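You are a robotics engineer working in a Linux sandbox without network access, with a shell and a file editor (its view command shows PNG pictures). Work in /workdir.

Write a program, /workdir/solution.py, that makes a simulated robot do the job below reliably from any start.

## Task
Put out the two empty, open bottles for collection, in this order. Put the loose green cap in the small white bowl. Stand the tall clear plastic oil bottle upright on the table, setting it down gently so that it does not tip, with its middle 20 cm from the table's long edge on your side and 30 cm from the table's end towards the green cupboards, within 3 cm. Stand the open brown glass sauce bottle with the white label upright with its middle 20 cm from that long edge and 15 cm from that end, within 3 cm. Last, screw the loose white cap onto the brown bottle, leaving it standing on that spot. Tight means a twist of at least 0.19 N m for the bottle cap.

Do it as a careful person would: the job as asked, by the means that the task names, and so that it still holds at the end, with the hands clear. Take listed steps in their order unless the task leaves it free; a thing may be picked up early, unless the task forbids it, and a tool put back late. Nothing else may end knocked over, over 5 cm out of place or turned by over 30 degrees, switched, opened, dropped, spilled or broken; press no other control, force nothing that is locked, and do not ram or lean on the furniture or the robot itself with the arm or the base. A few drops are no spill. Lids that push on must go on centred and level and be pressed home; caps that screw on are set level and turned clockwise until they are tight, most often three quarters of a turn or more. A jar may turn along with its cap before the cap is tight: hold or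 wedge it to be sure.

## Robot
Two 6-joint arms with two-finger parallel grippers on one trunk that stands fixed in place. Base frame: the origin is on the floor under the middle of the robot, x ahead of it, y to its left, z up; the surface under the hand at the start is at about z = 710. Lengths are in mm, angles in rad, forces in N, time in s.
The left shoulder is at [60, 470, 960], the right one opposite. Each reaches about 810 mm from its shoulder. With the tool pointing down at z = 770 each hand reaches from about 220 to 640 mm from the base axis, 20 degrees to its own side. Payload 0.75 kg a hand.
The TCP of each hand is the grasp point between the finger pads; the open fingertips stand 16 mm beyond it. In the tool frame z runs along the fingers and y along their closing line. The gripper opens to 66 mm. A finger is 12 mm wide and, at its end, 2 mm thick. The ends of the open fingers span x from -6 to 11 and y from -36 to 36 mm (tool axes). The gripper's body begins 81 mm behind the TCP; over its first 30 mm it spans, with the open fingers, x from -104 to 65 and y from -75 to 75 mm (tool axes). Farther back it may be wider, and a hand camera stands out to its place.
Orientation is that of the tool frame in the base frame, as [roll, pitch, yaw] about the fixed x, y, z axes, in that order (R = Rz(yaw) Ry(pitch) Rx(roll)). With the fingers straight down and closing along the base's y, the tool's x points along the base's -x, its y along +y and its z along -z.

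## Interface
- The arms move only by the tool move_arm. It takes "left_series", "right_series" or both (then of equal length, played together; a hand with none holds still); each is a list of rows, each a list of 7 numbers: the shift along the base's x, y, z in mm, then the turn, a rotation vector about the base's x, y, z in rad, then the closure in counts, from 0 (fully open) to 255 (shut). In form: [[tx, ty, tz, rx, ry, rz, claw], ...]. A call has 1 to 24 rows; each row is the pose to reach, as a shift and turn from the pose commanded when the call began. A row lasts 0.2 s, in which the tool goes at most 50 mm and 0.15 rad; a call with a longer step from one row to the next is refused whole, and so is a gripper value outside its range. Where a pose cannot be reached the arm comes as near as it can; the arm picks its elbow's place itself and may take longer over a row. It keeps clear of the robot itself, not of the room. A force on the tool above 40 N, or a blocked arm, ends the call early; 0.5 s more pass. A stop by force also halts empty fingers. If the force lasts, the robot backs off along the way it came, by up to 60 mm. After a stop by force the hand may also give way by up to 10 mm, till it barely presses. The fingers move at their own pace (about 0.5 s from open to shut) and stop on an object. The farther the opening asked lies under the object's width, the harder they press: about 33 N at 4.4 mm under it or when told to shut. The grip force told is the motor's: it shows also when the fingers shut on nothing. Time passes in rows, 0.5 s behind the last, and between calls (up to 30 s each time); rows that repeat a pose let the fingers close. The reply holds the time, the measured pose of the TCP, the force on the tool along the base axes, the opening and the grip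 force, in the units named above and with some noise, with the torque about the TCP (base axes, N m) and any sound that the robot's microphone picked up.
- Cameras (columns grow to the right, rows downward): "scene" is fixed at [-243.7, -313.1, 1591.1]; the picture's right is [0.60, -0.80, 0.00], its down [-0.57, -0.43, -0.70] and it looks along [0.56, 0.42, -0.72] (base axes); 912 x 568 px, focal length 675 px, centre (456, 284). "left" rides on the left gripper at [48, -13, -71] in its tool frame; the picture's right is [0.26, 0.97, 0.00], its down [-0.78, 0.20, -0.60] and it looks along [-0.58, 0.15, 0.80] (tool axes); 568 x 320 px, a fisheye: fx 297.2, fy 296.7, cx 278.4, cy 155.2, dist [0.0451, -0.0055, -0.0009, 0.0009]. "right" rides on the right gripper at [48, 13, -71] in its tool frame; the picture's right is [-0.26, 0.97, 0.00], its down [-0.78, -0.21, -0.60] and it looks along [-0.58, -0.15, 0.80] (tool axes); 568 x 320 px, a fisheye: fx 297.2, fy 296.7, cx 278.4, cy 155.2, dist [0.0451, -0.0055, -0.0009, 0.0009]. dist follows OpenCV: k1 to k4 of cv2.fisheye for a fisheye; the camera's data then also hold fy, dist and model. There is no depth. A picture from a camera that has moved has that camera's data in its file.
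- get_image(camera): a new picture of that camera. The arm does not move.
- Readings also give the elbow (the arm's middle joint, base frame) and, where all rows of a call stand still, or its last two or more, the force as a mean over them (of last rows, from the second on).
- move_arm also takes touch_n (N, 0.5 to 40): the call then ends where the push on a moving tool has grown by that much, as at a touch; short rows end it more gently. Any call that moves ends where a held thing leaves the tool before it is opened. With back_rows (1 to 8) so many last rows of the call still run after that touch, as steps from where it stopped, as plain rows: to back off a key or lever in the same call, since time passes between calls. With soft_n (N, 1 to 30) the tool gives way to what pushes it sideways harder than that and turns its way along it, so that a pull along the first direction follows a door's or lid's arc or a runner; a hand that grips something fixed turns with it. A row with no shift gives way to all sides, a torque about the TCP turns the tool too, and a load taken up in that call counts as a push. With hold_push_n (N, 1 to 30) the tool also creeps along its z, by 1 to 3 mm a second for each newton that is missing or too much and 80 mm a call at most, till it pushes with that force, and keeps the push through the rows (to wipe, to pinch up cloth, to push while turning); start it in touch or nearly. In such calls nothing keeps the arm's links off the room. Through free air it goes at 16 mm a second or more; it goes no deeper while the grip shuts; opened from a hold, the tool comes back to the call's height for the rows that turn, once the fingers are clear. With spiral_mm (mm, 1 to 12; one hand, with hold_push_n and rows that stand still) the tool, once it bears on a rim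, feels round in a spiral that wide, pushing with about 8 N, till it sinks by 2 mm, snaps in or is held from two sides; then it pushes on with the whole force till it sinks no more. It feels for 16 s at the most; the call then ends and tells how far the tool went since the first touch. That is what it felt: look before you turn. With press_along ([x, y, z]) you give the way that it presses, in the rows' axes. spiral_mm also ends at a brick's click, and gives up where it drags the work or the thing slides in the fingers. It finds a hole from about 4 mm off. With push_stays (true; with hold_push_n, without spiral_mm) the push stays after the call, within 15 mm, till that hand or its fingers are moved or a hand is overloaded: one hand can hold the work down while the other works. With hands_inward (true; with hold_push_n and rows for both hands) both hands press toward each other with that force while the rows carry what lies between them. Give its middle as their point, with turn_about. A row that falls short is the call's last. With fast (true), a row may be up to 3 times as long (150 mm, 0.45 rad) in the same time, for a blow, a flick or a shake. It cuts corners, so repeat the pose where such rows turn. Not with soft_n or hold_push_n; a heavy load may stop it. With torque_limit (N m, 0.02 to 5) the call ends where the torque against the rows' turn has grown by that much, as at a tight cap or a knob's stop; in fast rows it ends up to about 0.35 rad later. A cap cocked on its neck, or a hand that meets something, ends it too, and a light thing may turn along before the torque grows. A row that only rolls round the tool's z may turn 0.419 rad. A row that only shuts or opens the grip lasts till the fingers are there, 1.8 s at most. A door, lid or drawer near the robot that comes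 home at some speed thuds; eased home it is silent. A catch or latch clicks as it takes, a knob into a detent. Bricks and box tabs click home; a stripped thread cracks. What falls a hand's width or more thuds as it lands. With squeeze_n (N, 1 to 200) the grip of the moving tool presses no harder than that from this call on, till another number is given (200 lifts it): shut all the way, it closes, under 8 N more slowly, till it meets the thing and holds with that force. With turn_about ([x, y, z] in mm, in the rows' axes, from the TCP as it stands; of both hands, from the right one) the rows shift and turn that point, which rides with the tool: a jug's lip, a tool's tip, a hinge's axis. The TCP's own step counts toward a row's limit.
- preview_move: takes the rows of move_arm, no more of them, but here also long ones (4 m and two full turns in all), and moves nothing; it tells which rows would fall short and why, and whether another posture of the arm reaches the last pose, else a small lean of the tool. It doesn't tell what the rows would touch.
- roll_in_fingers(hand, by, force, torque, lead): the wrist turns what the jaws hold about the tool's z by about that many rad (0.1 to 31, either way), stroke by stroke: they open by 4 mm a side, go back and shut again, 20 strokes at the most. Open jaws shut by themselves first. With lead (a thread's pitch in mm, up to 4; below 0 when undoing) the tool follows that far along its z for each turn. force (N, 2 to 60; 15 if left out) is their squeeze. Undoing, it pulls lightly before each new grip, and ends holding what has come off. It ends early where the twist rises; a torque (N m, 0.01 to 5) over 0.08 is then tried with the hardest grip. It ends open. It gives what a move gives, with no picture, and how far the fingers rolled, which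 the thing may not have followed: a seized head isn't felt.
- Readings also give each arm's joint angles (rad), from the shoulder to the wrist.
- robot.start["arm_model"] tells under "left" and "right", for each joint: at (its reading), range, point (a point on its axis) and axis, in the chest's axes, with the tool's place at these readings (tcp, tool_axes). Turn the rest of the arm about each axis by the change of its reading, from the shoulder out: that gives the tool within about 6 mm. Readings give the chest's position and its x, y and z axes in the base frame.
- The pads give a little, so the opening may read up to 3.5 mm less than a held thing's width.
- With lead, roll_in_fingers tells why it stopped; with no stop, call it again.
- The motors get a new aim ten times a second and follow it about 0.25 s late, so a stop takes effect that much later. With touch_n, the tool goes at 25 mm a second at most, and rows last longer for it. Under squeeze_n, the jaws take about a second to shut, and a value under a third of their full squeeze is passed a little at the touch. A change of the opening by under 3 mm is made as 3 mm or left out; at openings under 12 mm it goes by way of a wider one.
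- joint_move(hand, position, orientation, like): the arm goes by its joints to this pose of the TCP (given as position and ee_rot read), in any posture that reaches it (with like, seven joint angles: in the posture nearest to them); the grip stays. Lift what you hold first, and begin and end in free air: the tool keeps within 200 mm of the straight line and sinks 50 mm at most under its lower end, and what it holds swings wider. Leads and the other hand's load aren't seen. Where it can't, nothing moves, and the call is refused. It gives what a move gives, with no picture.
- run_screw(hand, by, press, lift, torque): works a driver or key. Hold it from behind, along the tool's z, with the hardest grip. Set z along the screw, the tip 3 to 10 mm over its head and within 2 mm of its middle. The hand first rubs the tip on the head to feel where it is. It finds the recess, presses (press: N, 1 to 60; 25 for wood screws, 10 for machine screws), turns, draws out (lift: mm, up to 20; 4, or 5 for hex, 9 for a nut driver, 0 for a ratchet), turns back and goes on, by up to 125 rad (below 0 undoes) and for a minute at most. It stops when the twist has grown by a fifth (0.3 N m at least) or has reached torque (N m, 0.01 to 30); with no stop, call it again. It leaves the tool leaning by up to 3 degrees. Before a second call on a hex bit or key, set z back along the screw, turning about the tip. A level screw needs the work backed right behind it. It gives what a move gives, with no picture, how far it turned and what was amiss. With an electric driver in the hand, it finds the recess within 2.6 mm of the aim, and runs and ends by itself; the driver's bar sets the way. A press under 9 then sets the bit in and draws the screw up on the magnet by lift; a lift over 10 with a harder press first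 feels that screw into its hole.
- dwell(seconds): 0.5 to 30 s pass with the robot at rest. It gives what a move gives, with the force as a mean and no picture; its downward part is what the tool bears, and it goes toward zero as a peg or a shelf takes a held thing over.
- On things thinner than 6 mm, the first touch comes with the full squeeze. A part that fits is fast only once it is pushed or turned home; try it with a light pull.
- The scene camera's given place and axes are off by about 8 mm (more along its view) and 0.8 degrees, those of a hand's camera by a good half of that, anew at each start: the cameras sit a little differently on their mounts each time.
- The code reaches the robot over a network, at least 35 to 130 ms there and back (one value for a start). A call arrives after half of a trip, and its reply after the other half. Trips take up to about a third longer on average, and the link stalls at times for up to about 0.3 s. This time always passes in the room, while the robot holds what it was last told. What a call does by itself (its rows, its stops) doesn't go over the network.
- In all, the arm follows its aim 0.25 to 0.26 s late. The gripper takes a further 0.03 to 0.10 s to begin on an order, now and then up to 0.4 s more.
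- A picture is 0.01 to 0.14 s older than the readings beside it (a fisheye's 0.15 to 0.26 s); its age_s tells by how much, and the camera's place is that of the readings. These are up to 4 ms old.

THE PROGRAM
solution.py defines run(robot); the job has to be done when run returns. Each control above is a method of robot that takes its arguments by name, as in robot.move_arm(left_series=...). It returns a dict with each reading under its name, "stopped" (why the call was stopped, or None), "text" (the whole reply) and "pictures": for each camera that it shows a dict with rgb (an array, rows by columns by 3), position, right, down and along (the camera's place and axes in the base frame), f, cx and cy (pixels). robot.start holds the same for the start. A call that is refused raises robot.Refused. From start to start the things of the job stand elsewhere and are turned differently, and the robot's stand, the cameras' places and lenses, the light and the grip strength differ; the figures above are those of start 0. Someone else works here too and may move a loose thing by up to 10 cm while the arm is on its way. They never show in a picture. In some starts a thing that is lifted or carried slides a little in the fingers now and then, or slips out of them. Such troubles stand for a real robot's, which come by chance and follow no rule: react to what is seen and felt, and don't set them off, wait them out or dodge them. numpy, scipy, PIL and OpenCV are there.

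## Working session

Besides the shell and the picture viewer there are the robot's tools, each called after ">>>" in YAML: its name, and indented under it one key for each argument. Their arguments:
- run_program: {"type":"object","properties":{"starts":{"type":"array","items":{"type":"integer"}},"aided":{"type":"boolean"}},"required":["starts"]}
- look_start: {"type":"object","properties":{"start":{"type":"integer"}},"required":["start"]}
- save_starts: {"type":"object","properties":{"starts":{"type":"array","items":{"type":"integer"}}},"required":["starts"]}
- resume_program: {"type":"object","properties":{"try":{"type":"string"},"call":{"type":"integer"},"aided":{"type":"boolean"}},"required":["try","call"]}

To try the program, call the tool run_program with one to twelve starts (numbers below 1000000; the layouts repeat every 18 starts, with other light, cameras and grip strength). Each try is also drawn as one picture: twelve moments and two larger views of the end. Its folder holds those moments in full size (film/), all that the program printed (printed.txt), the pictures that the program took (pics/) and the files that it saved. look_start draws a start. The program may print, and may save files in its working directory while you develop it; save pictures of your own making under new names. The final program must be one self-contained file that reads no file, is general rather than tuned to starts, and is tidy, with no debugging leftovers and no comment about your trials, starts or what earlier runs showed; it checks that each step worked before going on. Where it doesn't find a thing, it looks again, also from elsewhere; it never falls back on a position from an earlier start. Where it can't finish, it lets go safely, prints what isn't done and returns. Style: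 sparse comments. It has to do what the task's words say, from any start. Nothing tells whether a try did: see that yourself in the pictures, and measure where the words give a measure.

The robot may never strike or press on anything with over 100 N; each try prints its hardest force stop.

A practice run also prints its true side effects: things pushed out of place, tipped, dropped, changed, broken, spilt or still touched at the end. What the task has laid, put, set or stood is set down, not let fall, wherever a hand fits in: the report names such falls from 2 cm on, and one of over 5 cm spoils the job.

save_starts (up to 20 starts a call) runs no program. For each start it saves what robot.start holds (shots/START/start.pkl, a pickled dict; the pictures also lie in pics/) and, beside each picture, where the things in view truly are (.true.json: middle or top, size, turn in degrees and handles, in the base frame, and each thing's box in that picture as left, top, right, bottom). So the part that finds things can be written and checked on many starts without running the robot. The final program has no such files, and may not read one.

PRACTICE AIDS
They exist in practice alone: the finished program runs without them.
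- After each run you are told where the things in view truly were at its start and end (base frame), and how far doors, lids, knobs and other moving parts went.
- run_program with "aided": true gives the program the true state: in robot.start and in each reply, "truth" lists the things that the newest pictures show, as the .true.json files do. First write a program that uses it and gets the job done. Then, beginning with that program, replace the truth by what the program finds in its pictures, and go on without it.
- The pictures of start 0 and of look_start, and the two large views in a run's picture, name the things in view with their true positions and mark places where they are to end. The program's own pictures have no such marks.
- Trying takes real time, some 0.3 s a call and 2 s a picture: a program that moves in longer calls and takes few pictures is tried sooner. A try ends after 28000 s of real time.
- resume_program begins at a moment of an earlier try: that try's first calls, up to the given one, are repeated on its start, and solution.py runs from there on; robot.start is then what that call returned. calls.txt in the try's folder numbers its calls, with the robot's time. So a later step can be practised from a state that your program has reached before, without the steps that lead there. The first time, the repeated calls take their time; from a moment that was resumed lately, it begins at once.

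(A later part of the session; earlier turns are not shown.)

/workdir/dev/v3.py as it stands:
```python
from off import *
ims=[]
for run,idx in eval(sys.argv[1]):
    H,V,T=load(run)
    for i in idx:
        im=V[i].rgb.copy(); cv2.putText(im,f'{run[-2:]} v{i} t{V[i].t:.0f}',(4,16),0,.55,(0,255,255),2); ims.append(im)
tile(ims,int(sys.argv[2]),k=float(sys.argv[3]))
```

```bash
cd /workdir; cat > dev/lg.sh <<'E'
#!/bin/sh
# usage: lg.sh run pattern-from pattern-to
grep -v "head pan" /workdir/runs/$1/notes.txt | sed 's/stopped in row/row/; s/(the readings.*//; s/; the commanded.*//; s/  */ /g' | cut -c1-${W:-175} | sed -n "/$2/,/$3/{p;/$3/q}"
E
chmod +x dev/lg.sh; dev/lg.sh 025_start0 "PLAN green" "SEARCHED" | tail -8; dev/lg.sh 025_start0 "PLAN sauce" "SEARCHED" | tail -9;  dev/lg.sh 025_start0 "TOOK white" "SEARCHED" | grep -v "hold v"
```

```text
 114.5 hold v27 green cap pt [ 5.4 -0.3 8.8] w 35.5 foot [410.1 229.5 762.3] err [ 0.1 -1.5 -1.7] fit 0.86 true [410. 231. 773.] yaw -81 tilt 1
 116.0 hold v28 green cap pt [ 5.4 -0.4 8.8] w 35.5 foot [427.5 251. 759.7] err [-0.5 -1. -1.3] fit 0.53 true [428. 252. 770.] yaw -79 tilt 0
 116.0 spot v28 white bowl None err None fit 0.28 true [426. 255. 732.] yaw -165 tilt 0
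 134.1 LOWERED 0.3 [334.3 112.4 729.1] F [ 5. -6. 17.6] call 90
 138.6 RELEASED call 93
 144.1 RECOVERED call 95
 207.1 FIND_ALL missing []
 207.1 SEARCHED call 135 mortar [597. 294.] e[-13. -6.] | green c [332. 113.] e[ 1. -4.] | white b [426. 251.] e[ 0. -4.] | oil bot [580. 36.] e[-0. -4.] | sauce b [ 598. -211
 477.6 hold v114 sauce bottle pt [ 3.9 -0.2 -0.4] w 27.4 foot [ 598.6 -209.5 706. ] err [-0.4 -2.5 -4. ] fit 0.67 true [ 599. -207. 810.] yaw 111 tilt 0
 477.6 TOOK sauce bottle call 354
 477.6 ROUTE [(598, -209, 730), (570, -194, 730), (542, -179, 730), (514, -163, 730), (485, -148, 730), (457, -133, 730), (429, -118, 730), (401, -102, 730)]
 478.9 EXC check_hold Trouble('the sauce bottle has slid in the fingers') call 356
 481.2 LOWERED 20.7 [ 604.3 -206.6 903.5] F [10.2 3.2 9.1] call 359
 485.5 RELEASED call 362
 490.2 RECOVERED call 364
 557.0 FIND_ALL missing []
 557.0 SEARCHED call 405 mortar [603. 294.] e[-7. -6.] | green c [429. 250.] e[ 1. -4.] | white b [427. 251.] e[ 1. -4.] | oil bot [402. 42.] e[ 0. -3.] | sauce b [ 596. -213.
 772.2 TOOK white cap call 565
 781.8 neck [ 404.5 -102.1] fit 0.9 cap-neck [ 0.7 5.5 227.5] true [ 0. 5. 228.]
 792.4 neck [ 405.8 -100.7] fit 1.0 cap-neck [ -2.5 -1.8 220.9] true [ -3. -3. 222.]
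 794.6 neck [ 405.9 -100.6] fit 1.0 cap-neck [ -0.9 -0.2 210.5] true [ -1. -1. 212.]
 794.6 tip 0.0 deg
 805.4 LOWERED -1.5 [ 403.9 -101.2 915.6] F [13.5 13.4 7.3] call 597
 808.5 lean 17 [ 403.7 -101.2 915.6] F [ 5. 3. 15.5] T [-37. 30. 6.] w 31.1 q6 -2.758
 810.3 twist [ 404.6 -102.1 914.6] F [-6.7 -7.8 9.7] T [-13. -35. 6.] w 31.4 q6 -1.567
 810.3 true [ 404. -100. 905.] yaw -52 tilt 1 true [404. -99. 810.] yaw 144 tilt 1
 813.4 lean 17 [ 404.1 -102.1 914.5] F [-0.4 -1.8 15.4] T [-11. -17. 6.] w 31.4 q6 -1.564
 815.2 twist [ 404.6 -102.1 913.8] F [-4.5 -6.2 11.4] T [-23. -45. 11.] w 31.4 q6 -0.375
 815.2 true [ 404. -100. 904.] yaw -120 tilt 1 true [404. -99. 810.] yaw 144 tilt 1
 816.8 lean 17 [ 404.5 -102.1 913.7] F [ 1.4 -0.5 17.1] T [-28. -17. 12.] w 31.4 q6 -0.367
 818.8 twist [ 404.3 -102.9 912.6] F [-3.4 -6.7 13.9] T [ 0. -42. 8.] w 31.1 q6 0.834
 818.8 true [ 403. -100. 903.] yaw 170 tilt 1 true [404. -99. 810.] yaw 144 tilt 1
 820.4 lean 23 [ 404.2 -102.8 912.5] F [ 4.4 3.1 23.5] T [-46. -25. 6.] w 31.1 q6 0.840
 822.5 twist [ 403.6 -102.3 911.9] F [11.5 10.3 27.4] T [-60. 8. 26.] w 31.4 q6 1.620
 822.5 true [ 403. -100. 903.] yaw 125 tilt 1 true [403. -99. 810.] yaw 144 tilt 1
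 824.1 lean 23 [ 403.7 -102.5 911.9] F [ 0.9 -0.8 21.5] T [-52. 6. 12.] w 31.4 q6 1.632
 828.1 twist [ 402.3 -102.9 911.3] F [-1.4 -2.9 20.2] T [-32. -18. 37.] w 31.4 q6 2.409
 828.1 true [ 401. -100. 903.] yaw 80 tilt 0 true [ 401. -100. 810.] yaw 107 tilt 0
 834.4 lean 23 [ 402.1 -102.4 911.4] F [ 3.8 2.5 24.8] T [-30. -8. 12.] w 31.1 q6 2.433
 836.8 twist [ 401.9 -102.2 911.2] F [-3.1 -5.7 19.3] T [ -9. -40. 37.] w 31.1 q6 2.913
 836.8 true [ 401. -100. 903.] yaw 52 tilt 0 true [ 401. -100. 810.] yaw 81 tilt 0
 841.1 RELEASED call 623
 863.1 spot v197 white cap None err None fit 0.23 true [401. -99. 903.] yaw 52 tilt 0
 863.1 EXC regrip Trouble('the white cap is not seen where it was') call 629
 866.6 RECOVERED call 631
 941.0 FIND_ALL missing ['sauce bottle']
1014.0 FIND_ALL missing []
1014.0 SEARCHED call 715 mortar [603. 294.] e[-7. -6.] | green c [429. 250.] e[ 1. -4.] | white b [426. 251.] e[ 0. -4.] | oil bot [401. 43.] e[-1. -2.] | sauce b [ 402. -104.
```

```bash
cd /workdir; grep "None err" runs/025_start*/notes.txt | awk '{print $1,$2,$4,$5,$6,$10,$11}' | sed 's/runs\/025_//; s/\/notes.txt//' | tr '\n' ';'; cd dev; python v3.py "[('025_start0',[28,114,115,197])]" 2 1.0; for s in 8 9 10; do ./lg.sh 025_start$s "TOOK white" "ZZZ" | grep -v "hold v\|neck\|tip" | grep -A60 LOWERED | grep "twist\|true\|STOPPED\|EXC\|LOWERED\|TIGHT\|REGRIP" | cut -c1-120 | head -36; echo; done
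```

```text
start0: 116.0 v28 white bowl fit 0.28;start0: 243.3 v58 white bowl fit 0.14;start0: 863.1 v197 white cap fit 0.23;start0:1039.3 spot white cap None 0.31 true;start0:1142.5 spot white cap None 0.27 true;start0:1258.3 spot white cap None 0.27 true;start0:1362.2 spot white cap None 0.24 true;start0:1468.5 spot white cap None 0.27 true;start0:1572.0 spot white cap None 0.26 true;start10: 399.4 v90 white cap fit 0.25;start8: 594.0 v128 white cap fit 0.38;start9: 618.4 v122 white cap fit 0.21; 517.4 LOWERED -1.4 [403.7 -48. 917.6] F [10.3 9.1 11.2] call 371
 528.8 twist [405. -49.2 916.8] F [12. 11.7 24.9] T [-56. 7. 8.] w 30.6 q6 -1.566
 528.8 true [405. -44. 905.] yaw -61 tilt 0 true [405. -45. 810.] yaw -15 tilt 0
 533.9 twist [403.5 -48.7 916. ] F [-2.3 -2.7 13.9] T [ 4. -28. 5.] w 30.6 q6 -0.358
 533.9 true [406. -43. 904.] yaw -130 tilt 1 true [405. -44. 810.] yaw -16 tilt 1
 540.5 twist [401.8 -47.9 915.1] F [-14.3 -17. 11.2] T [ -7. -37. 5.] w 30.6 q6 0.843
 540.5 true [406. -44. 903.] yaw 161 tilt 1 true [405. -44. 810.] yaw -18 tilt 0
 544.4 twist [400.5 -47.5 914.4] F [-13.6 -16.7 12.3] T [ 33. -40. 14.] w 30.6 q6 1.635
 544.4 true [405. -45. 903.] yaw 116 tilt 0 true [405. -45. 810.] yaw -19 tilt 0
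 545.8 STOPPED right row 4 (right hand): the force on the tool passed its limit at 40 N 
 555.3 STOPPED right row 4 (right hand): the torque grew by the amount asked
 555.3 twist [401. -47.1 914.4] F [0.2 2.2 1.2] T [ 6. 3. -10.] w 30.6 q6 1.878
 555.3 true [405. -45. 903.] yaw 103 tilt 0 true [405. -45. 810.] yaw -20 tilt 0
 561.5 STOPPED right row 5 (right hand): the force on the tool passed its limit at 40 N 
 568.1 twist [397.4 -47.8 913.9] F [-11.2 -12.4 9. ] T [32. -5. 23.] w 30.6 q6 2.662
 568.1 true [400. -46. 903.] yaw 58 tilt 0 true [400. -46. 810.] yaw -64 tilt 0
 594.0 spot v128 white cap None err None fit 0.38 true [401. -49. 903.] yaw 58 tilt 0
 594.0 EXC regrip Trouble('the white cap is not seen where it was') call 416
 771.2 spot v165 white cap [400.1 -54.5 890.1] err [-0.9 -5.5 -0.9] fit 0.94 true [401. -49. 903.] yaw 58 tilt 0
 772.5 spot v166 white cap [400.1 -54.3 889.5] err [-0.9 -5.3 -1.5] fit 0.91 true [401. -49. 903.] yaw 58 tilt 0
 783.7 spot v167 white cap [400.1 -54.5 889.7] err [-0.9 -5.5 -1.3] fit 0.86 true [401. -49. 903.] yaw 58 tilt 0
 791.3 STOPPED right row 6 (right hand): the torque grew by the amount asked
 791.3 twist [401.5 -58.7 912.1] F [8.6 9.3 5.1] T [-30. 26. -9.] w 30.8 q6 -2.168
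 791.3 true [404. -55. 903.] yaw 29 tilt 0 true [404. -55. 810.] yaw -93 tilt 0
 802.2 STOPPED right row 3 (right hand): the torque grew by the amount asked
 802.2 twist [401.1 -58.7 912.1] F [ 9.2 10.1 4.6] T [-21. 36. -12.] w 30.8 q6 -1.995
 802.2 true [403. -55. 903.] yaw 19 tilt 0 true [403. -55. 810.] yaw -99 tilt 0
 802.2 TIGHT True turned 6.10
 808.6 spot v171 white cap [401.5 -61. 890.5] err [-1.5 -6. -0.5] fit 0.96 true [403. -55. 903.] yaw 20 tilt 0

 340.6 LOWERED -0.5 [ 341.9 -189.3 732.5] F [ 4.5 3.2 22.1] call 267
 433.4 spot v94 white cap [ 342.8 -190.3 709.1] err [ 0.8 -1.3 -0.9] fit 0.85 true [ 342. -189. 722.] yaw -93 tilt 0
 435.4 spot v95 white cap [ 343.1 -190.3 709. ] err [ 1.1 -1.3 -1. ] fit 0.92 true [ 342. -189. 722.] yaw -93 tilt 0
 437.7 spot v96 white cap [ 343.3 -190.4 709.3] err [ 1.3 -1.4 -0.7] fit 0.99 true [ 342. -189. 722.] yaw -93 tilt 0
 471.3 LOWERED -1.0 [403. -99.7 915.8] F [13. 12.2 15.5] call 355
 476.2 twist [ 403.1 -100.5 914.6] F [ 1.3 -0.9 16.4] T [ -2. -11. 7.] w 31.2 q6 -1.553
 476.2 true [ 402. -100. 905.] yaw -57 tilt 0 true [ 402. -100. 810.] yaw 64 tilt 0
 478.1 twist [ 402.7 -100.5 914.2] F [-4.4 -7.2 11.5] T [ 22. -15. 8.] w 31.2 q6 -0.346
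 478.1 true [402. -99. 904.] yaw -126 tilt 0 true [402. -99. 810.] yaw 64 tilt 0
 481.5 twist [ 401.8 -100.2 912.6] F [-3.4 -5.5 13.5] T [-23. -24. 5.] w 31.2 q6 0.850
 481.5 true [ 402. -100. 903.] yaw 165 tilt 0 true [ 402. -100. 810.] yaw 63 tilt 0
 488.4 twist [401.8 -99.7 912. ] F [ 2.3 0.7 23.1] T [-10. -14. 23.] w 31.2 q6 1.641
 488.4 true [ 401. -100. 903.] yaw 120 tilt 0 true [ 401. -100. 810.] yaw 63 tilt 0
 491.4 twist [400.9 -99.8 912. ] F [-2.6 -4.8 21.7] T [ 8. -24. 40.] w 31.2 q6 2.429
 491.4 true [ 400. -100. 903.] yaw 75 tilt 0 true [ 400. -100. 810.] yaw 30 tilt 0
 493.1 twist [400.6 -99.3 911.9] F [-3.3 -3.2 18.8] T [ 12. -33. 38.] w 31.2 q6 2.929
 493.1 true [399. -99. 903.] yaw 46 tilt 0 true [399. -99. 810.] yaw 2 tilt 0
 520.4 spot v111 white cap [403.2 -99.1 889.8] err [ 4.2 -0.1 -1.2] fit 0.82 true [399. -99. 903.] yaw 46 tilt 0
 522.4 spot v112 white cap [403.2 -99.1 889.7] err [ 4.2 -0.1 -1.3] fit 0.85 true [399. -99. 903.] yaw 46 tilt 0
 523.9 REGRIPPED call 387
 530.4 STOPPED right row 4 (right hand): the torque grew by the amount asked
 530.4 twist [403.6 -99.8 913.9] F [10. 11.7 6.7] T [-40. 39. -11.] w 30.8 q6 -2.520
 530.4 true [ 400. -100. 903.] yaw 32 tilt 0 true [ 400. -100. 810.] yaw -12 tilt 0
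 536.5 twist [402.3 -99. 913.5] F [-4.3 -6.7 16.2] T [43. -8. 24.] w 30.8 q6 -1.740
 536.5 true [399. -97. 903.] yaw -11 tilt 0 true [399. -97. 810.] yaw -56 tilt 0
 544.4 twist [ 401.3 -100.6 913.4] F [-10.9 -11.6 19. ] T [ 30. -13. 39.] w 30.8 q6 -0.935
 544.4 true [399. -98. 903.] yaw -57 tilt 0 true [399. -98. 810.] yaw -100 tilt 0
 555.2 twist [ 399.6 -100.6 913.5] F [-11.3 -11.6 16.7] T [ 35. -15. 41.] w 30.8 q6 -0.145
 555.2 true [400. -98. 903.] yaw -102 tilt 0 true [400. -98. 810.] yaw -145 tilt 0
 567.7 twist [398. -99.6 913.3] F [-12.4 -13. 16.2] T [ 48. -18. 37.] w 30.8 q6 0.646
 567.7 true [399. -99. 903.] yaw -147 tilt 0 true [399. -99. 810.] yaw 170 tilt 0
 581.0 twist [398.3 -98.8 912.7] F [ 8.9 12.7 30.5] T [-21. 27. 43.] w 30.8 q6 1.431
 581.0 true [ 398. -100. 902.] yaw 169 tilt 0 true [ 398. -100. 810.] yaw 127 tilt 0
 587.3 twist [400.4 -99.4 912.3] F [ 7.6 10.9 26.2] T [-23. 1. 43.] w 30.8 q6 2.232
 587.3 true [ 399. -101. 902.] yaw 124 tilt 0 true [ 399. -101. 810.] yaw 85 tilt 0
 590.9 twist [ 402.4 -100.7 911.8] F [10.7 10.7 26. ] T [-15. 34. 35.] w 30.8 q6 2.936

 338.5 LOWERED 0.2 [ 356.9 -151.7 916.4] F [10.2 8.4 18.9] call 260
 345.1 twist [ 357.2 -152.9 915.3] F [ 2.8 0. 14.8] T [-26. 4. 5.] w 31.3 q6 -1.560
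 345.1 true [ 358. -150. 905.] yaw -50 tilt 0 true [ 358. -150. 810.] yaw -116 tilt 0
 348.6 twist [ 356. -152.6 914.5] F [-1.3 -3.8 15.6] T [-49. 9. 4.] w 31.3 q6 -0.356
 348.6 true [ 359. -149. 904.] yaw -119 tilt 0 true [ 358. -149. 810.] yaw -117 tilt 0
 350.5 twist [ 356. -151.6 913.7] F [ 4.6 4. 16.4] T [-74. 16. 2.] w 31.2 q6 0.838
 350.5 true [ 360. -149. 904.] yaw 172 tilt 1 true [ 360. -148. 810.] yaw -122 tilt 1
 356.1 twist [ 355.2 -150.6 912.8] F [-4. -4.7 19.6] T [-25. 3. 10.] w 31.2 q6 1.644
 356.1 true [ 359. -149. 903.] yaw 126 tilt 1 true [ 359. -148. 810.] yaw -123 tilt 1
 361.4 STOPPED right row 7 (right hand): the torque grew by the amount asked
 361.4 twist [ 356.5 -153.3 912.3] F [2.1 3.6 2.5] T [-30. 28. -9.] w 31.3 q6 2.269
 361.4 true [ 359. -153. 903.] yaw 90 tilt 0 true [ 359. -153. 810.] yaw -139 tilt 0
 368.9 twist [ 356. -154.2 911.8] F [-5.2 -7. 18.2] T [11. 2. 36.] w 31.3 q6 2.843
 368.9 true [ 358. -154. 903.] yaw 58 tilt 0 true [ 358. -154. 810.] yaw -169 tilt 0
 395.1 spot v89 white cap [ 357.8 -157.7 889.9] err [-0.2 -2.7 -1.1] fit 0.87 true [ 358. -155. 903.] yaw 58 tilt 0
 399.4 spot v90 white cap None err None fit 0.25 true [ 358. -155. 903.] yaw 58 tilt 0
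 399.4 EXC regrip Trouble('the white cap is not seen where it was') call 296
 630.5 EXC search Trouble('the sauce bottle was not found standing on the table') call 423
```

View /tmp/a.png

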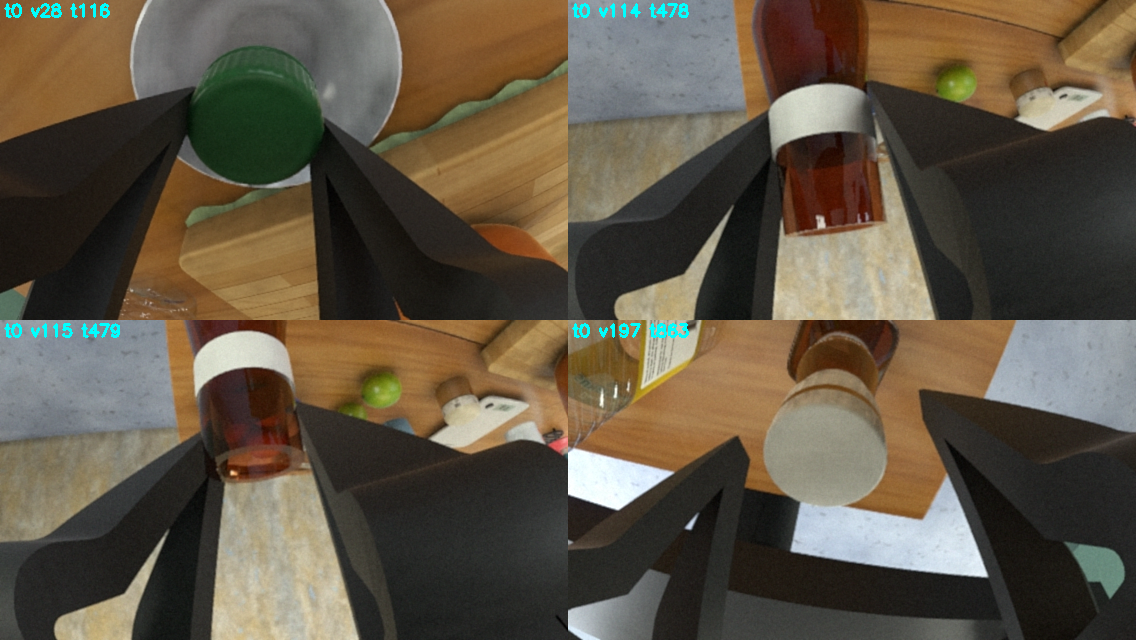

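```bash
cd /workdir/dev; wc -l p1_core.py p2_see.py p3_job.py devlog.py devjob.py; cat p1_core.py
```

```text
  473 p1_core.py
  224 p2_see.py
  579 p3_job.py
   44 devlog.py
   52 devjob.py
 1372 total
"""Put out two empty bottles: green cap into the bowl, both bottles to their spots, white cap screwed on.

The hand cameras first survey the table; the same pictures calibrate both arms. Every later step
looks again before it acts and checks its result. Lengths are in mm, angles in rad.
"""
import itertools
from collections import namedtuple

import cv2
import numpy as np
from scipy.spatial.transform import Rotation

TABLE_Z = 710.0
UP = np.array([0.0, 0.0, 1.0])
FULL_OPENING = 66.0


class Trouble(Exception):
    """A step cannot be carried on."""


def turn(rotvec):
    return Rotation.from_rotvec(rotvec).as_matrix()


def rotvec(matrix):
    return Rotation.from_matrix(matrix).as_rotvec()


def unit(v):
    return v / (np.linalg.norm(v, axis=-1, keepdims=True) + 1e-12)


def tool_axes(heading=0.0, lean=0.0, roll=0.0):
    """Fingers down, then leant out towards the heading and rolled about their own axis."""
    return turn([0, 0, heading]) @ turn([0, -lean, 0]) @ np.diag([-1.0, 1.0, -1.0]) @ turn([0, 0, roll])


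def robust_fit(residuals, x, scales, priors=0):
    """Gauss-Newton with a shrinking Cauchy scale; the last residuals are priors and keep their weight."""
    x = np.array(x, float)
    for scale in scales:
        r = residuals(x)
        jac = np.array([(residuals(x + 1e-3 * e) - r) / 1e-3 for e in np.eye(len(x))]).T
        w = 1 / (1 + (r / scale) ** 2)
        w[len(r) - priors:] = 1
        x -= np.linalg.solve(jac.T @ (jac * w[:, None]) + 1e-6 * np.eye(len(x)), jac.T @ (w * r))
    return x


# ---------------------------------------------------------------- pictures

def sample(image, uv):
    uv = np.asarray(uv, np.float32)
    flat = uv.reshape(-1, uv.shape[-2], 2)
    out = [cv2.remap(image, part[..., 0], part[..., 1], cv2.INTER_LINEAR, borderMode=cv2.BORDER_REPLICATE)
           for part in np.array_split(flat, 1 + len(flat) // 30000)]
    return np.concatenate(out).reshape(uv.shape[:-1] + image.shape[2:])


def edge_offsets(image, uv, normals, reach, falling=False):
    """Distance along each normal to the strongest edge, and that edge's strength."""
    steps = np.arange(-reach - 1, reach + 1.01, 0.25)
    profile = sample(image, uv[:, None] + normals[:, None] * steps[:, None])
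    change = profile[:, :-8] - profile[:, 8:]
    change = change if falling else np.linalg.norm(change, axis=-1)
    peak = change.max(1, keepdims=True)
    near = abs(np.arange(change.shape[1]) - change.argmax(1)[:, None]) <= 6
    weight = np.clip(change - 0.7 * peak, 0, None) * near
    return (weight * steps[4:-4]).sum(1) / (weight.sum(1) + 1e-9), peak[:, 0]


class View:
    """A hand camera's picture, placed with the arm's calibration."""

    def __init__(self, hand, picture):
        self.hand, self.q, self.opening = hand, hand.q, hand.opening
        self.rgb = np.asarray(picture["rgb"])
        self.smooth = cv2.GaussianBlur(self.rgb.astype(np.float32), (0, 0), 0.7)
        logs = np.log(self.smooth + 12)
        self.chroma = logs[..., ::2] - logs[..., 1:2]
        self.size = np.array(self.rgb.shape[1::-1])
        self.maps = self.clear = None
        self.focal = np.array([picture["f"], picture.get("fy", picture["f"])])
        self.centre = np.array([picture["cx"], picture["cy"]])
        self.dist = np.array(picture["dist"])
        axes = turn(rotvec(np.array([picture["right"], picture["down"], picture["along"]]).T))
        if hand.mount is None:
            hand.mount = (hand.read_R.T @ (picture["position"] - hand.read_p), hand.read_R.T @ axes)
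        self.read_R = axes @ hand.mount[1].T
        self.read_p = picture["position"] - self.read_R @ hand.mount[0]
        self.place()

    def place(self):
        self.tool_p, self.tool_R = self.hand.corrected(self.read_p, self.read_R, self.q)
        p, R = self.hand.camera_mount()
        self.p, self.R = self.tool_p + self.tool_R @ p, self.tool_R @ R

    def distort(self, angle):
        return angle * np.polyval([*self.dist[::-1], 1], angle * angle)

    def pixels(self, v):
        radius = np.hypot(v[..., 0], v[..., 1]) + 1e-9
        angle = np.minimum(np.arctan2(radius, v[..., 2]), 1.5)
        return v[..., :2] * (self.distort(angle) / radius)[..., None] * self.focal + self.centre

    def project(self, points):
        return self.pixels((np.asarray(points) - self.p) @ self.R)

    def project_tool(self, points):
        p, R = self.hand.camera_mount()
        return self.pixels((np.asarray(points) - p) @ R)

    def bearings(self, uv):
        m = (np.asarray(uv, float) - self.centre) / self.focal
        radius = np.linalg.norm(m, axis=-1) + 1e-9
        angle = radius.copy()
        for _ in range(6):
            angle -= (self.distort(angle) - radius) / (1 + 3 * self.dist[0] * angle ** 2)
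        return np.concatenate([m * (np.sin(angle) / radius)[..., None], np.cos(angle)[..., None]], -1)

    def rays(self, uv):
        return self.bearings(uv) @ self.R.T

    def on_plane(self, uv, z):
        ray = self.rays(uv)
        return self.p + ray * ((z - self.p[2]) / ray[..., 2])[..., None]

    def inside(self, uv, margin=2):
        return np.all((uv > margin) & (uv < self.size - 1 - margin), -1)

    def shows(self, uv):
        if self.clear is None:
            self.clear = (~self.finger_mask()).astype(np.uint8)
        return self.inside(uv) & (sample(self.clear, uv) > 0)

    def hide(self, points):
        """Disregard whatever lies behind the solid that these points span."""
        self.clear = (~self.finger_mask()).astype(np.uint8)
        cv2.fillConvexPoly(self.clear, cv2.convexHull(self.project(points).round().astype(np.int32)), 0)

    def colour(self, name):
        self.maps = self.maps or colour_maps(self)
        return self.maps[name]

    def finger_mask(self):
        """Where the fingers are in the picture."""
        mask = np.zeros(self.rgb.shape[:2], np.uint8)
        for side in (1, -1):
            corners = (FINGER_HULL + [0, self.opening / 2, 0]) * [1, side, 1]
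            share = np.linspace(0, 1, 12)[:, None]
            outline = np.vstack([a + (b - a) * share for a, b in zip(corners, np.roll(corners, -1, 0))])
            cv2.fillPoly(mask, [self.project_tool(outline).round().astype(np.int32)], 1)
        return cv2.dilate(mask, np.ones((5, 5), np.uint8)) > 0


# A finger in the tool's axes, y counted from its pad: straight edges at the tip, and its whole outline.
FINGER_EDGES = np.array([[[13.6, 12.0, -9.0], [8.4, 2.0, 16.0]],
                         [[8.4, 0.0, 16.0], [-1.4, 0.0, 16.0]],
                         [[-1.4, 0.0, 16.0], [-4.4, 0.0, 0.0]]])
FINGER_HULL = np.array([[8.4, 0, 16], [-1.4, 0, 16], [-4.4, 0, 0], [-17, 0, -70], [0, 40, -70], [24, 45, -60],
                        [20, 24, -38], [8.4, 2, 16]], float)


# ---------------------------------------------------------------- arms

SLACK = np.array([3, 21, 10, 3, 3, 3]) / 1000
SAG = np.array([0, -22, -6, 0, 0, 0]) / 1000
STIFFNESS = 330e3
WRIST = 200.0


class Hand:
    """One arm. Poses are true ones: the readings corrected by the calibrated joint errors."""

    def __init__(self, robot, side):
        self.robot, self.side = robot, side
        model = robot.start["arm_model"][side]
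        self.used = [k for k, axis in enumerate(model["axis"]) if any(axis)]
        self.axes = unit(np.array(model["axis"])[self.used])
        chest = np.array(robot.start["chest position"])
        self.points = np.array(model["point"])[self.used] + chest
        self.zero = np.array(model["at"])[self.used]
        self.limits = np.array(model["range"])[self.used]
        self.home = (np.array(model["tcp"]) + chest, turn(rotvec(np.array(model["tool_axes"]).T)))
        self.shoulder = self.points[1]
        self.outward = np.sign(self.shoulder[1])
        self.joint_error, self.mount_error, self.mount = np.zeros(6), np.zeros(6), None
        self.claw = 0
        self.read(robot.start)
        self.aim_p, self.aim_R, self.sag = self.read_p, self.read_R, SAG

    def read(self, reply):
        side = self.side
        self.read_p = np.array(reply[f"{side}_position"])
        self.read_R = Rotation.from_euler("xyz", reply[f"{side}_ee_rot"]).as_matrix()
        self.angles = list(reply[f"{side}_joint angles"])
        self.q = np.array(self.angles)[self.used]
        self.opening = reply[f"{side}_gripper_width"]
        self.force = np.array(reply.get(f"{side}_mean force", reply[f"{side}_wrist_force"]))
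        self.torque = np.array(reply[f"{side}_ft_torque"])
        self.p, self.R = self.corrected(self.read_p, self.read_R, self.q)
        return reply

    def forward(self, q, jacobian=False):
        shift, R, axes, points = np.zeros(3), np.eye(3), [], []
        for axis, point, step in zip(self.axes, self.points, turn(self.axes * (q - self.zero)[:, None])):
            axes.append(R @ axis)
            points.append(R @ point + shift)
            shift, R = shift + R @ (point - step @ point), R @ step
        p = R @ self.home[0] + shift
        if jacobian:
            return np.vstack([np.cross(axes, p - np.array(points)).T, 200 * np.array(axes).T])
        return p, R @ self.home[1]

    def inverse(self, p, R, seed=None):
        """Joint readings that give this true pose, or None."""
        q = (self.q if seed is None else seed) + self.joint_error
        for _ in range(60):
            now_p, now_R = self.forward(q)
            miss = np.r_[p - now_p, 200 * rotvec(R @ now_R.T)]
            if np.linalg.norm(miss) < 0.02:
                return q - self.joint_error
            jac = self.forward(q, jacobian=True)
            step = np.linalg.solve(jac.T @ jac + 20 * np.eye(6), jac.T @ miss)
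            q = np.clip(q + step / max(1, abs(step).max() / 0.25), *self.limits.T)
        return q - self.joint_error if np.linalg.norm(miss) < 2 else None

    def posture(self, p, R):
        """Joint readings for this pose with the wrist not flipped, or None."""
        span = p - WRIST * R[:, 2] - self.shoulder
        azimuth = -self.outward * np.arctan2(span[1], span[0])
        for roll in (0, -2, 2):
            q = self.inverse(p, R, np.array([azimuth, 0.3, 1.2, 0, 1.2, roll]))
            if q is not None and abs(q[3]) < 1.9 and np.all(abs(q - self.limits.T) > 0.05):
                return q
        return None

    def corrected(self, p, R, q):
        (p0, R0), (p1, R1) = self.forward(q), self.forward(q + self.joint_error)
        return p + p1 - p0, R1 @ R0.T @ R

    def camera_mount(self):
        return self.mount[0] + self.mount_error[:3], turn(self.mount_error[3:]) @ self.mount[1]

    def anchor(self):
        """Command the present pose outright, so that the pose which rows start from is known exactly."""
        self.aim_p, self.aim_R, self.sag = self.read_p, self.read_R, SAG
        self.read(self.robot.joint_move(hand=self.side, position=self.aim_p.tolist(), like=self.angles,
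                                        orientation=Rotation.from_matrix(self.aim_R).as_euler("xyz").tolist()))

    def play(self, poses, **options):
        """Command these poses, a row each. Returns why the call was stopped, or None."""
        rows = [[*map(float, np.r_[p - self.aim_p, rotvec(R @ self.aim_R.T)]), self.claw] for p, R in poses]
        reply = self.read(self.robot.move_arm(**{f"{self.side}_series": rows}, **options))
        self.aim_p, self.aim_R = poses[-1]
        if reply["stopped"]:
            self.aim_p, self.aim_R, self.sag = self.read_p, self.read_R, np.zeros(6)
        return reply["stopped"]

    def follow(self, path, **options):
        poses = []
        for (p0, R0), (p1, R1) in zip([(self.aim_p, self.aim_R)] + path, path):
            spin = rotvec(R1 @ R0.T)
            parts = int(max(np.linalg.norm(p1 - p0) / 45, np.linalg.norm(spin) / 0.14)) + 1
            poses += [(p0 + (p1 - p0) * k / parts, turn(spin * k / parts) @ R0) for k in range(1, parts + 1)]
        for first in range(0, len(poses), 20):
            stopped = self.play(poses[first:first + 20], **options)
            if stopped:
                return stopped
        return None

    def joint_step(self, q, by, spin):
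        jac = self.forward(q, jacobian=True)
        return np.linalg.solve(jac.T @ jac + 5 * np.eye(6), jac.T @ np.r_[by, 200 * np.asarray(spin)])

    def lead(self):
        """How far each joint's command is ahead of the place where that joint would rest without friction."""
        return self.joint_step(self.q, self.aim_p - self.read_p, rotvec(self.aim_R @ self.read_R.T)) - self.sag

    def led(self, q, lead, p, R):
        """The command that leads the joints by this much from the pose p, R."""
        offset = self.forward(q, jacobian=True) @ (lead + self.sag)
        return p + offset[:3], turn(offset[3:] / 200) @ R

    def shift(self, by, spin=(0, 0, 0), speed=160.0, rest=1, slack=1.0, **options):
        """An eased straight move, each joint led by the lag that its friction makes."""
        by, spin = np.asarray(by, float), np.asarray(spin, float)
        rows = max(np.linalg.norm(by) / (0.2 * speed), np.linalg.norm(spin) / (0.09 * min(1, speed / 100)))
        t = np.linspace(0, 1, max(1, int(np.ceil(1.5 * rows))) + 1)
        shares = t * t * (3 - 2 * t)
        before, q, lead, path = self.q, self.q, self.lead(), []
        for share, step in zip(shares[1:], np.diff(shares)):
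            change = self.joint_step(q, step * by, step * spin)
            q = q + change
            lead = np.clip(lead + 10 * change, np.minimum(-slack * SLACK, lead), np.maximum(slack * SLACK, lead))
            path.append(self.led(q, lead, self.read_p + share * by, turn(share * spin) @ self.read_R))
        stopped = self.follow(path + path[-1:] * rest, **options)
        if not stopped:
            slid = (abs(lead) >= slack * SLACK) & (np.sign(lead) * (self.q - before) > 0.004)
            self.sag = np.clip(self.sag + slid * (self.lead() - np.sign(lead) * SLACK), -3 * SLACK, 3 * SLACK)
        return stopped

    def strain(self, lead):
        now = self.lead()
        path = [self.led(self.q, now + (lead - now) * min(k / 3, 1), self.read_p, self.read_R) for k in range(1, 6)]
        return self.follow(path)

    def lean_on(self, newtons):
        """Press straight down by straining the shoulder and elbow alone, which keeps the tool from pushing sideways."""
        for _ in range(6):
            missing = newtons * UP - self.force
            if abs(missing[2]) < 2 and np.linalg.norm(missing[:2]) < 7:
                break
            jac = self.forward(self.q, jacobian=True)
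            levers = np.cross(jac[3:].T / 200, -WRIST * self.read_R[:, 2]) + jac[:3].T
            self.strain(self.lead() - [0, 1, 1, 0, 0, 0] * (levers @ missing) / STIFFNESS)

    def move(self, p, R=None, **options):
        R = self.R if R is None else R
        q = self.inverse(p, R)
        if q is None:
            raise Trouble(f"the {self.side} hand cannot reach {np.round(p)}")
        (p0, R0), (p1, R1) = self.forward(self.q), self.forward(q)
        drift_p, drift_R = self.forward(self.q + self.joint_error)
        by = p1 - p0 + drift_p - self.p
        return self.shift(by, rotvec(R1 @ R0.T @ drift_R @ self.R.T), **options)

    def swing(self, p, R):
        """Go to a pose by the joints, never lower than at the two ends."""
        q = self.posture(p, R)
        if q is None:
            raise Trouble(f"the {self.side} hand cannot reach {np.round(p)}")
        t = np.linspace(0, 1, int(abs(q - self.q).max() / 0.075) + 3)[1:]
        drift, path = self.read_p - self.forward(self.q)[0], []
        lowest = min(self.read_p[2], self.forward(q)[0][2] + drift[2])
        for share in t * t * (3 - 2 * t):
            joints = self.q + share * (q - self.q)
            p, R = self.forward(joints)
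            p = np.maximum(p + drift, [-np.inf, -np.inf, lowest])
            path.append(self.led(joints, np.clip(share * (q - self.q), -SLACK, SLACK), p, R))
        return self.follow(path + path[-1:] * 2)

    def settle(self, p, R, tolerance=1.5, tries=10):
        """Creep through the joints' friction until the hand is there."""
        for _ in range(tries):
            miss, tilt = p - self.p, rotvec(R @ self.R.T)
            if np.linalg.norm(miss) < tolerance and np.linalg.norm(tilt) < 0.02:
                return True
            if self.shift(miss, tilt * (np.linalg.norm(tilt) > 0.012), speed=40, slack=0.6):
                break
        return False

    def twist(self):
        """The last joint's angle, counted about the fingers' direction."""
        return self.q[5] * np.sign(self.axes[5] @ self.home[1][:, 2])

    def twist_to(self, angle):
        return self.shift(np.zeros(3), (angle - self.twist()) * self.read_R[:, 2])

    def grip(self, opening, **options):
        self.claw = int(round(255 * (1 - opening / FULL_OPENING)))
        self.play([(self.aim_p, self.aim_R)] * 3, **options)

    def look(self):
        return View(self, self.robot.get_image(camera=self.side)["pictures"][self.side])


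# ---------------------------------------------------------------- calibration

def finger_points(view):
    """Points along the fingertips' edges, with the outward normals of their pictures."""
    share = np.linspace(0.15, 0.85, 8)[:, None]
    points, normals = [], []
    for side, (a, b) in itertools.product((1, -1), FINGER_EDGES):
        along = (b - a) * [1, side, 1]
        line = (a + [0, view.opening / 2, 0]) * [1, side, 1] + along * share
        tangent = unit(view.project_tool(line + 0.01 * along) - view.project_tool(line))
        points.append(line)
        normals.append(tangent[:, ::-1] * [-side, side])
    return np.vstack(points), np.vstack(normals)


def find_fingers(views):
    """Place the camera on its hand by the fingertips, which stay put while the background changes."""
    view, hand = views[0], views[0].hand
    image = np.mean([v.smooth for v in views], 0)
    brightness = np.log(image.sum(-1) + 30)
    points, normals = finger_points(view)
    grid = np.array(list(itertools.product(np.arange(-14, 14.1), np.arange(-14, 14.1), np.arange(-24, 24.1, 1.5))))
    grid = grid @ hand.mount[1].T
    uv = view.project_tool(points - grid[:, None])
    contrast = sample(brightness, uv + 3 * normals) - sample(brightness, uv - 3 * normals)
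    hand.mount_error[:3] += grid[np.clip(contrast, -0.3, 0.5).mean(1).argmax()]
    for reach in (4, 2):
        points, normals = finger_points(view)
        uv = view.project_tool(points)
        seen = uv + normals * edge_offsets(image, uv, normals, reach)[0][:, None]
        hand.mount_error[:3] += robust_fit(lambda x: ((view.project_tool(points - x) - seen) * normals).sum(1),
                                           np.zeros(3), (2, 1, 0.5))
    return lambda: ((view.project_tool(points) - seen) * normals).sum(1)


def table_features(view):
    """SIFT features of the picture as seen from straight above the table."""
    origin, pitch = view.p[:2] - 480, 1.2
    x, y = np.meshgrid(np.arange(800) * pitch + origin[0], np.arange(800) * pitch + origin[1])
    uv = view.project(np.stack([x, y, np.full_like(x, TABLE_Z)], -1))
    usable = view.inside(uv) & (sample((~view.finger_mask()).astype(np.uint8), uv) > 0)
    grey = np.log(sample(view.smooth.sum(-1), uv) + 40) * usable
    mean = cv2.GaussianBlur(grey, (0, 0), 10) / (cv2.GaussianBlur(usable.astype(np.float32), (0, 0), 10) + 1e-4)
    image = (128 + 127 * np.tanh(8 * (grey - mean) * usable)).astype(np.uint8)
    sift = cv2.SIFT_create(1500, contrastThreshold=0.02, edgeThreshold=20)
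    keys = sift.detect(image, cv2.erode(usable.astype(np.uint8), np.ones((13, 13), np.uint8)))
    keys = list({key.pt: key for key in keys}.values())
    for key in keys:
        key.angle = 0
    keys, descriptors = sift.compute(image, keys)
    spots = np.array([key.pt for key in keys]).reshape(-1, 2) * pitch + origin
    return spots, descriptors, view.bearings(view.project(np.c_[spots, np.full(len(spots), TABLE_Z)]))


def match_views(views):
    features = [table_features(view) for view in views]
    matches = []
    for i, j in itertools.combinations(range(len(views)), 2):
        (a, a_looks, a_rays), (b, b_looks, b_rays) = features[i], features[j]
        if min(len(a), len(b)) < 20 or np.linalg.norm(views[i].p - views[j].p) < 20:
            continue
        near = (np.linalg.norm(a[:, None] - b, axis=-1) < 70).astype(np.uint8)
        pairs = np.array([(m[0].queryIdx, m[0].trainIdx) for m in cv2.BFMatcher().knnMatch(a_looks, b_looks, 2, near)
                          if len(m) == 2 and m[0].distance < 0.75 * m[1].distance])
        if len(pairs) < 12:
            continue
        _, agree = cv2.findHomography(a[pairs[:, 0]], b[pairs[:, 1]], cv2.RANSAC, 3.0)
        pairs = pairs[agree.ravel() > 0]
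        if len(pairs) >= 10:
            matches += [(i, j, a_rays[m], b_rays[n]) for m, n in pairs[::1 + len(pairs) // 40]]
    return [np.array(column) for column in zip(*matches)]


def calibrate(hands, views):
    """Fit joint errors and camera mounts so that all pictures agree. Returns the median misfit in pixels."""
    fingers = [find_fingers([v for v in views if v.hand is hand]) for hand in hands]
    for view in views:
        view.place()
    matches = match_views(views)
    if not matches:
        return np.inf
    first, second, first_rays, second_rays = matches
    spread = np.r_[np.radians([1.5, 0.5, 0.5, 3, 0.7, 3]), 5, 5, 6, np.radians([0.5, 0.5, 0.5])]

    def misfit(x):
        for hand, part in zip(hands, x.reshape(len(hands), -1) * spread):
            hand.joint_error, hand.mount_error = part[:6], part[6:]
        for view in views:
            view.place()
        places, axes = np.array([v.p for v in views]), np.array([v.R for v in views])
        a, b = np.einsum("nij,nj->ni", axes[first], first_rays), np.einsum("nij,nj->ni", axes[second], second_rays)
        base = places[second] - places[first]
        across = unit(np.cross(base, a + b))
        spot_a = places[first] + a * ((TABLE_Z - places[first, 2]) / a[:, 2])[:, None]
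        spot_b = places[second] + b * ((TABLE_Z - places[second, 2]) / b[:, 2])[:, None]
        middle = (spot_a + spot_b) / 2
        miss_a, miss_b = a - unit(middle - places[first]), b - unit(middle - places[second])
        # Things above the table still agree across the baseline, so the two parts are weighed apart.
        sideways = ((a - b) * across).sum(1)
        lengthways = (miss_a * np.cross(across, a)).sum(1) - (miss_b * np.cross(across, b)).sum(1)
        return np.concatenate([210 * sideways, 210 * lengthways, *[2 * finger() for finger in fingers], 2 * x])

    x = np.concatenate([np.r_[hand.joint_error, hand.mount_error] / spread for hand in hands])
    x = robust_fit(misfit, x, (8, 8, 4, 4, 2, 2, 1, 1, 0.7, 0.7, 0.7), priors=len(x))
    return np.median(abs(misfit(x)[:2 * len(first)]))
```

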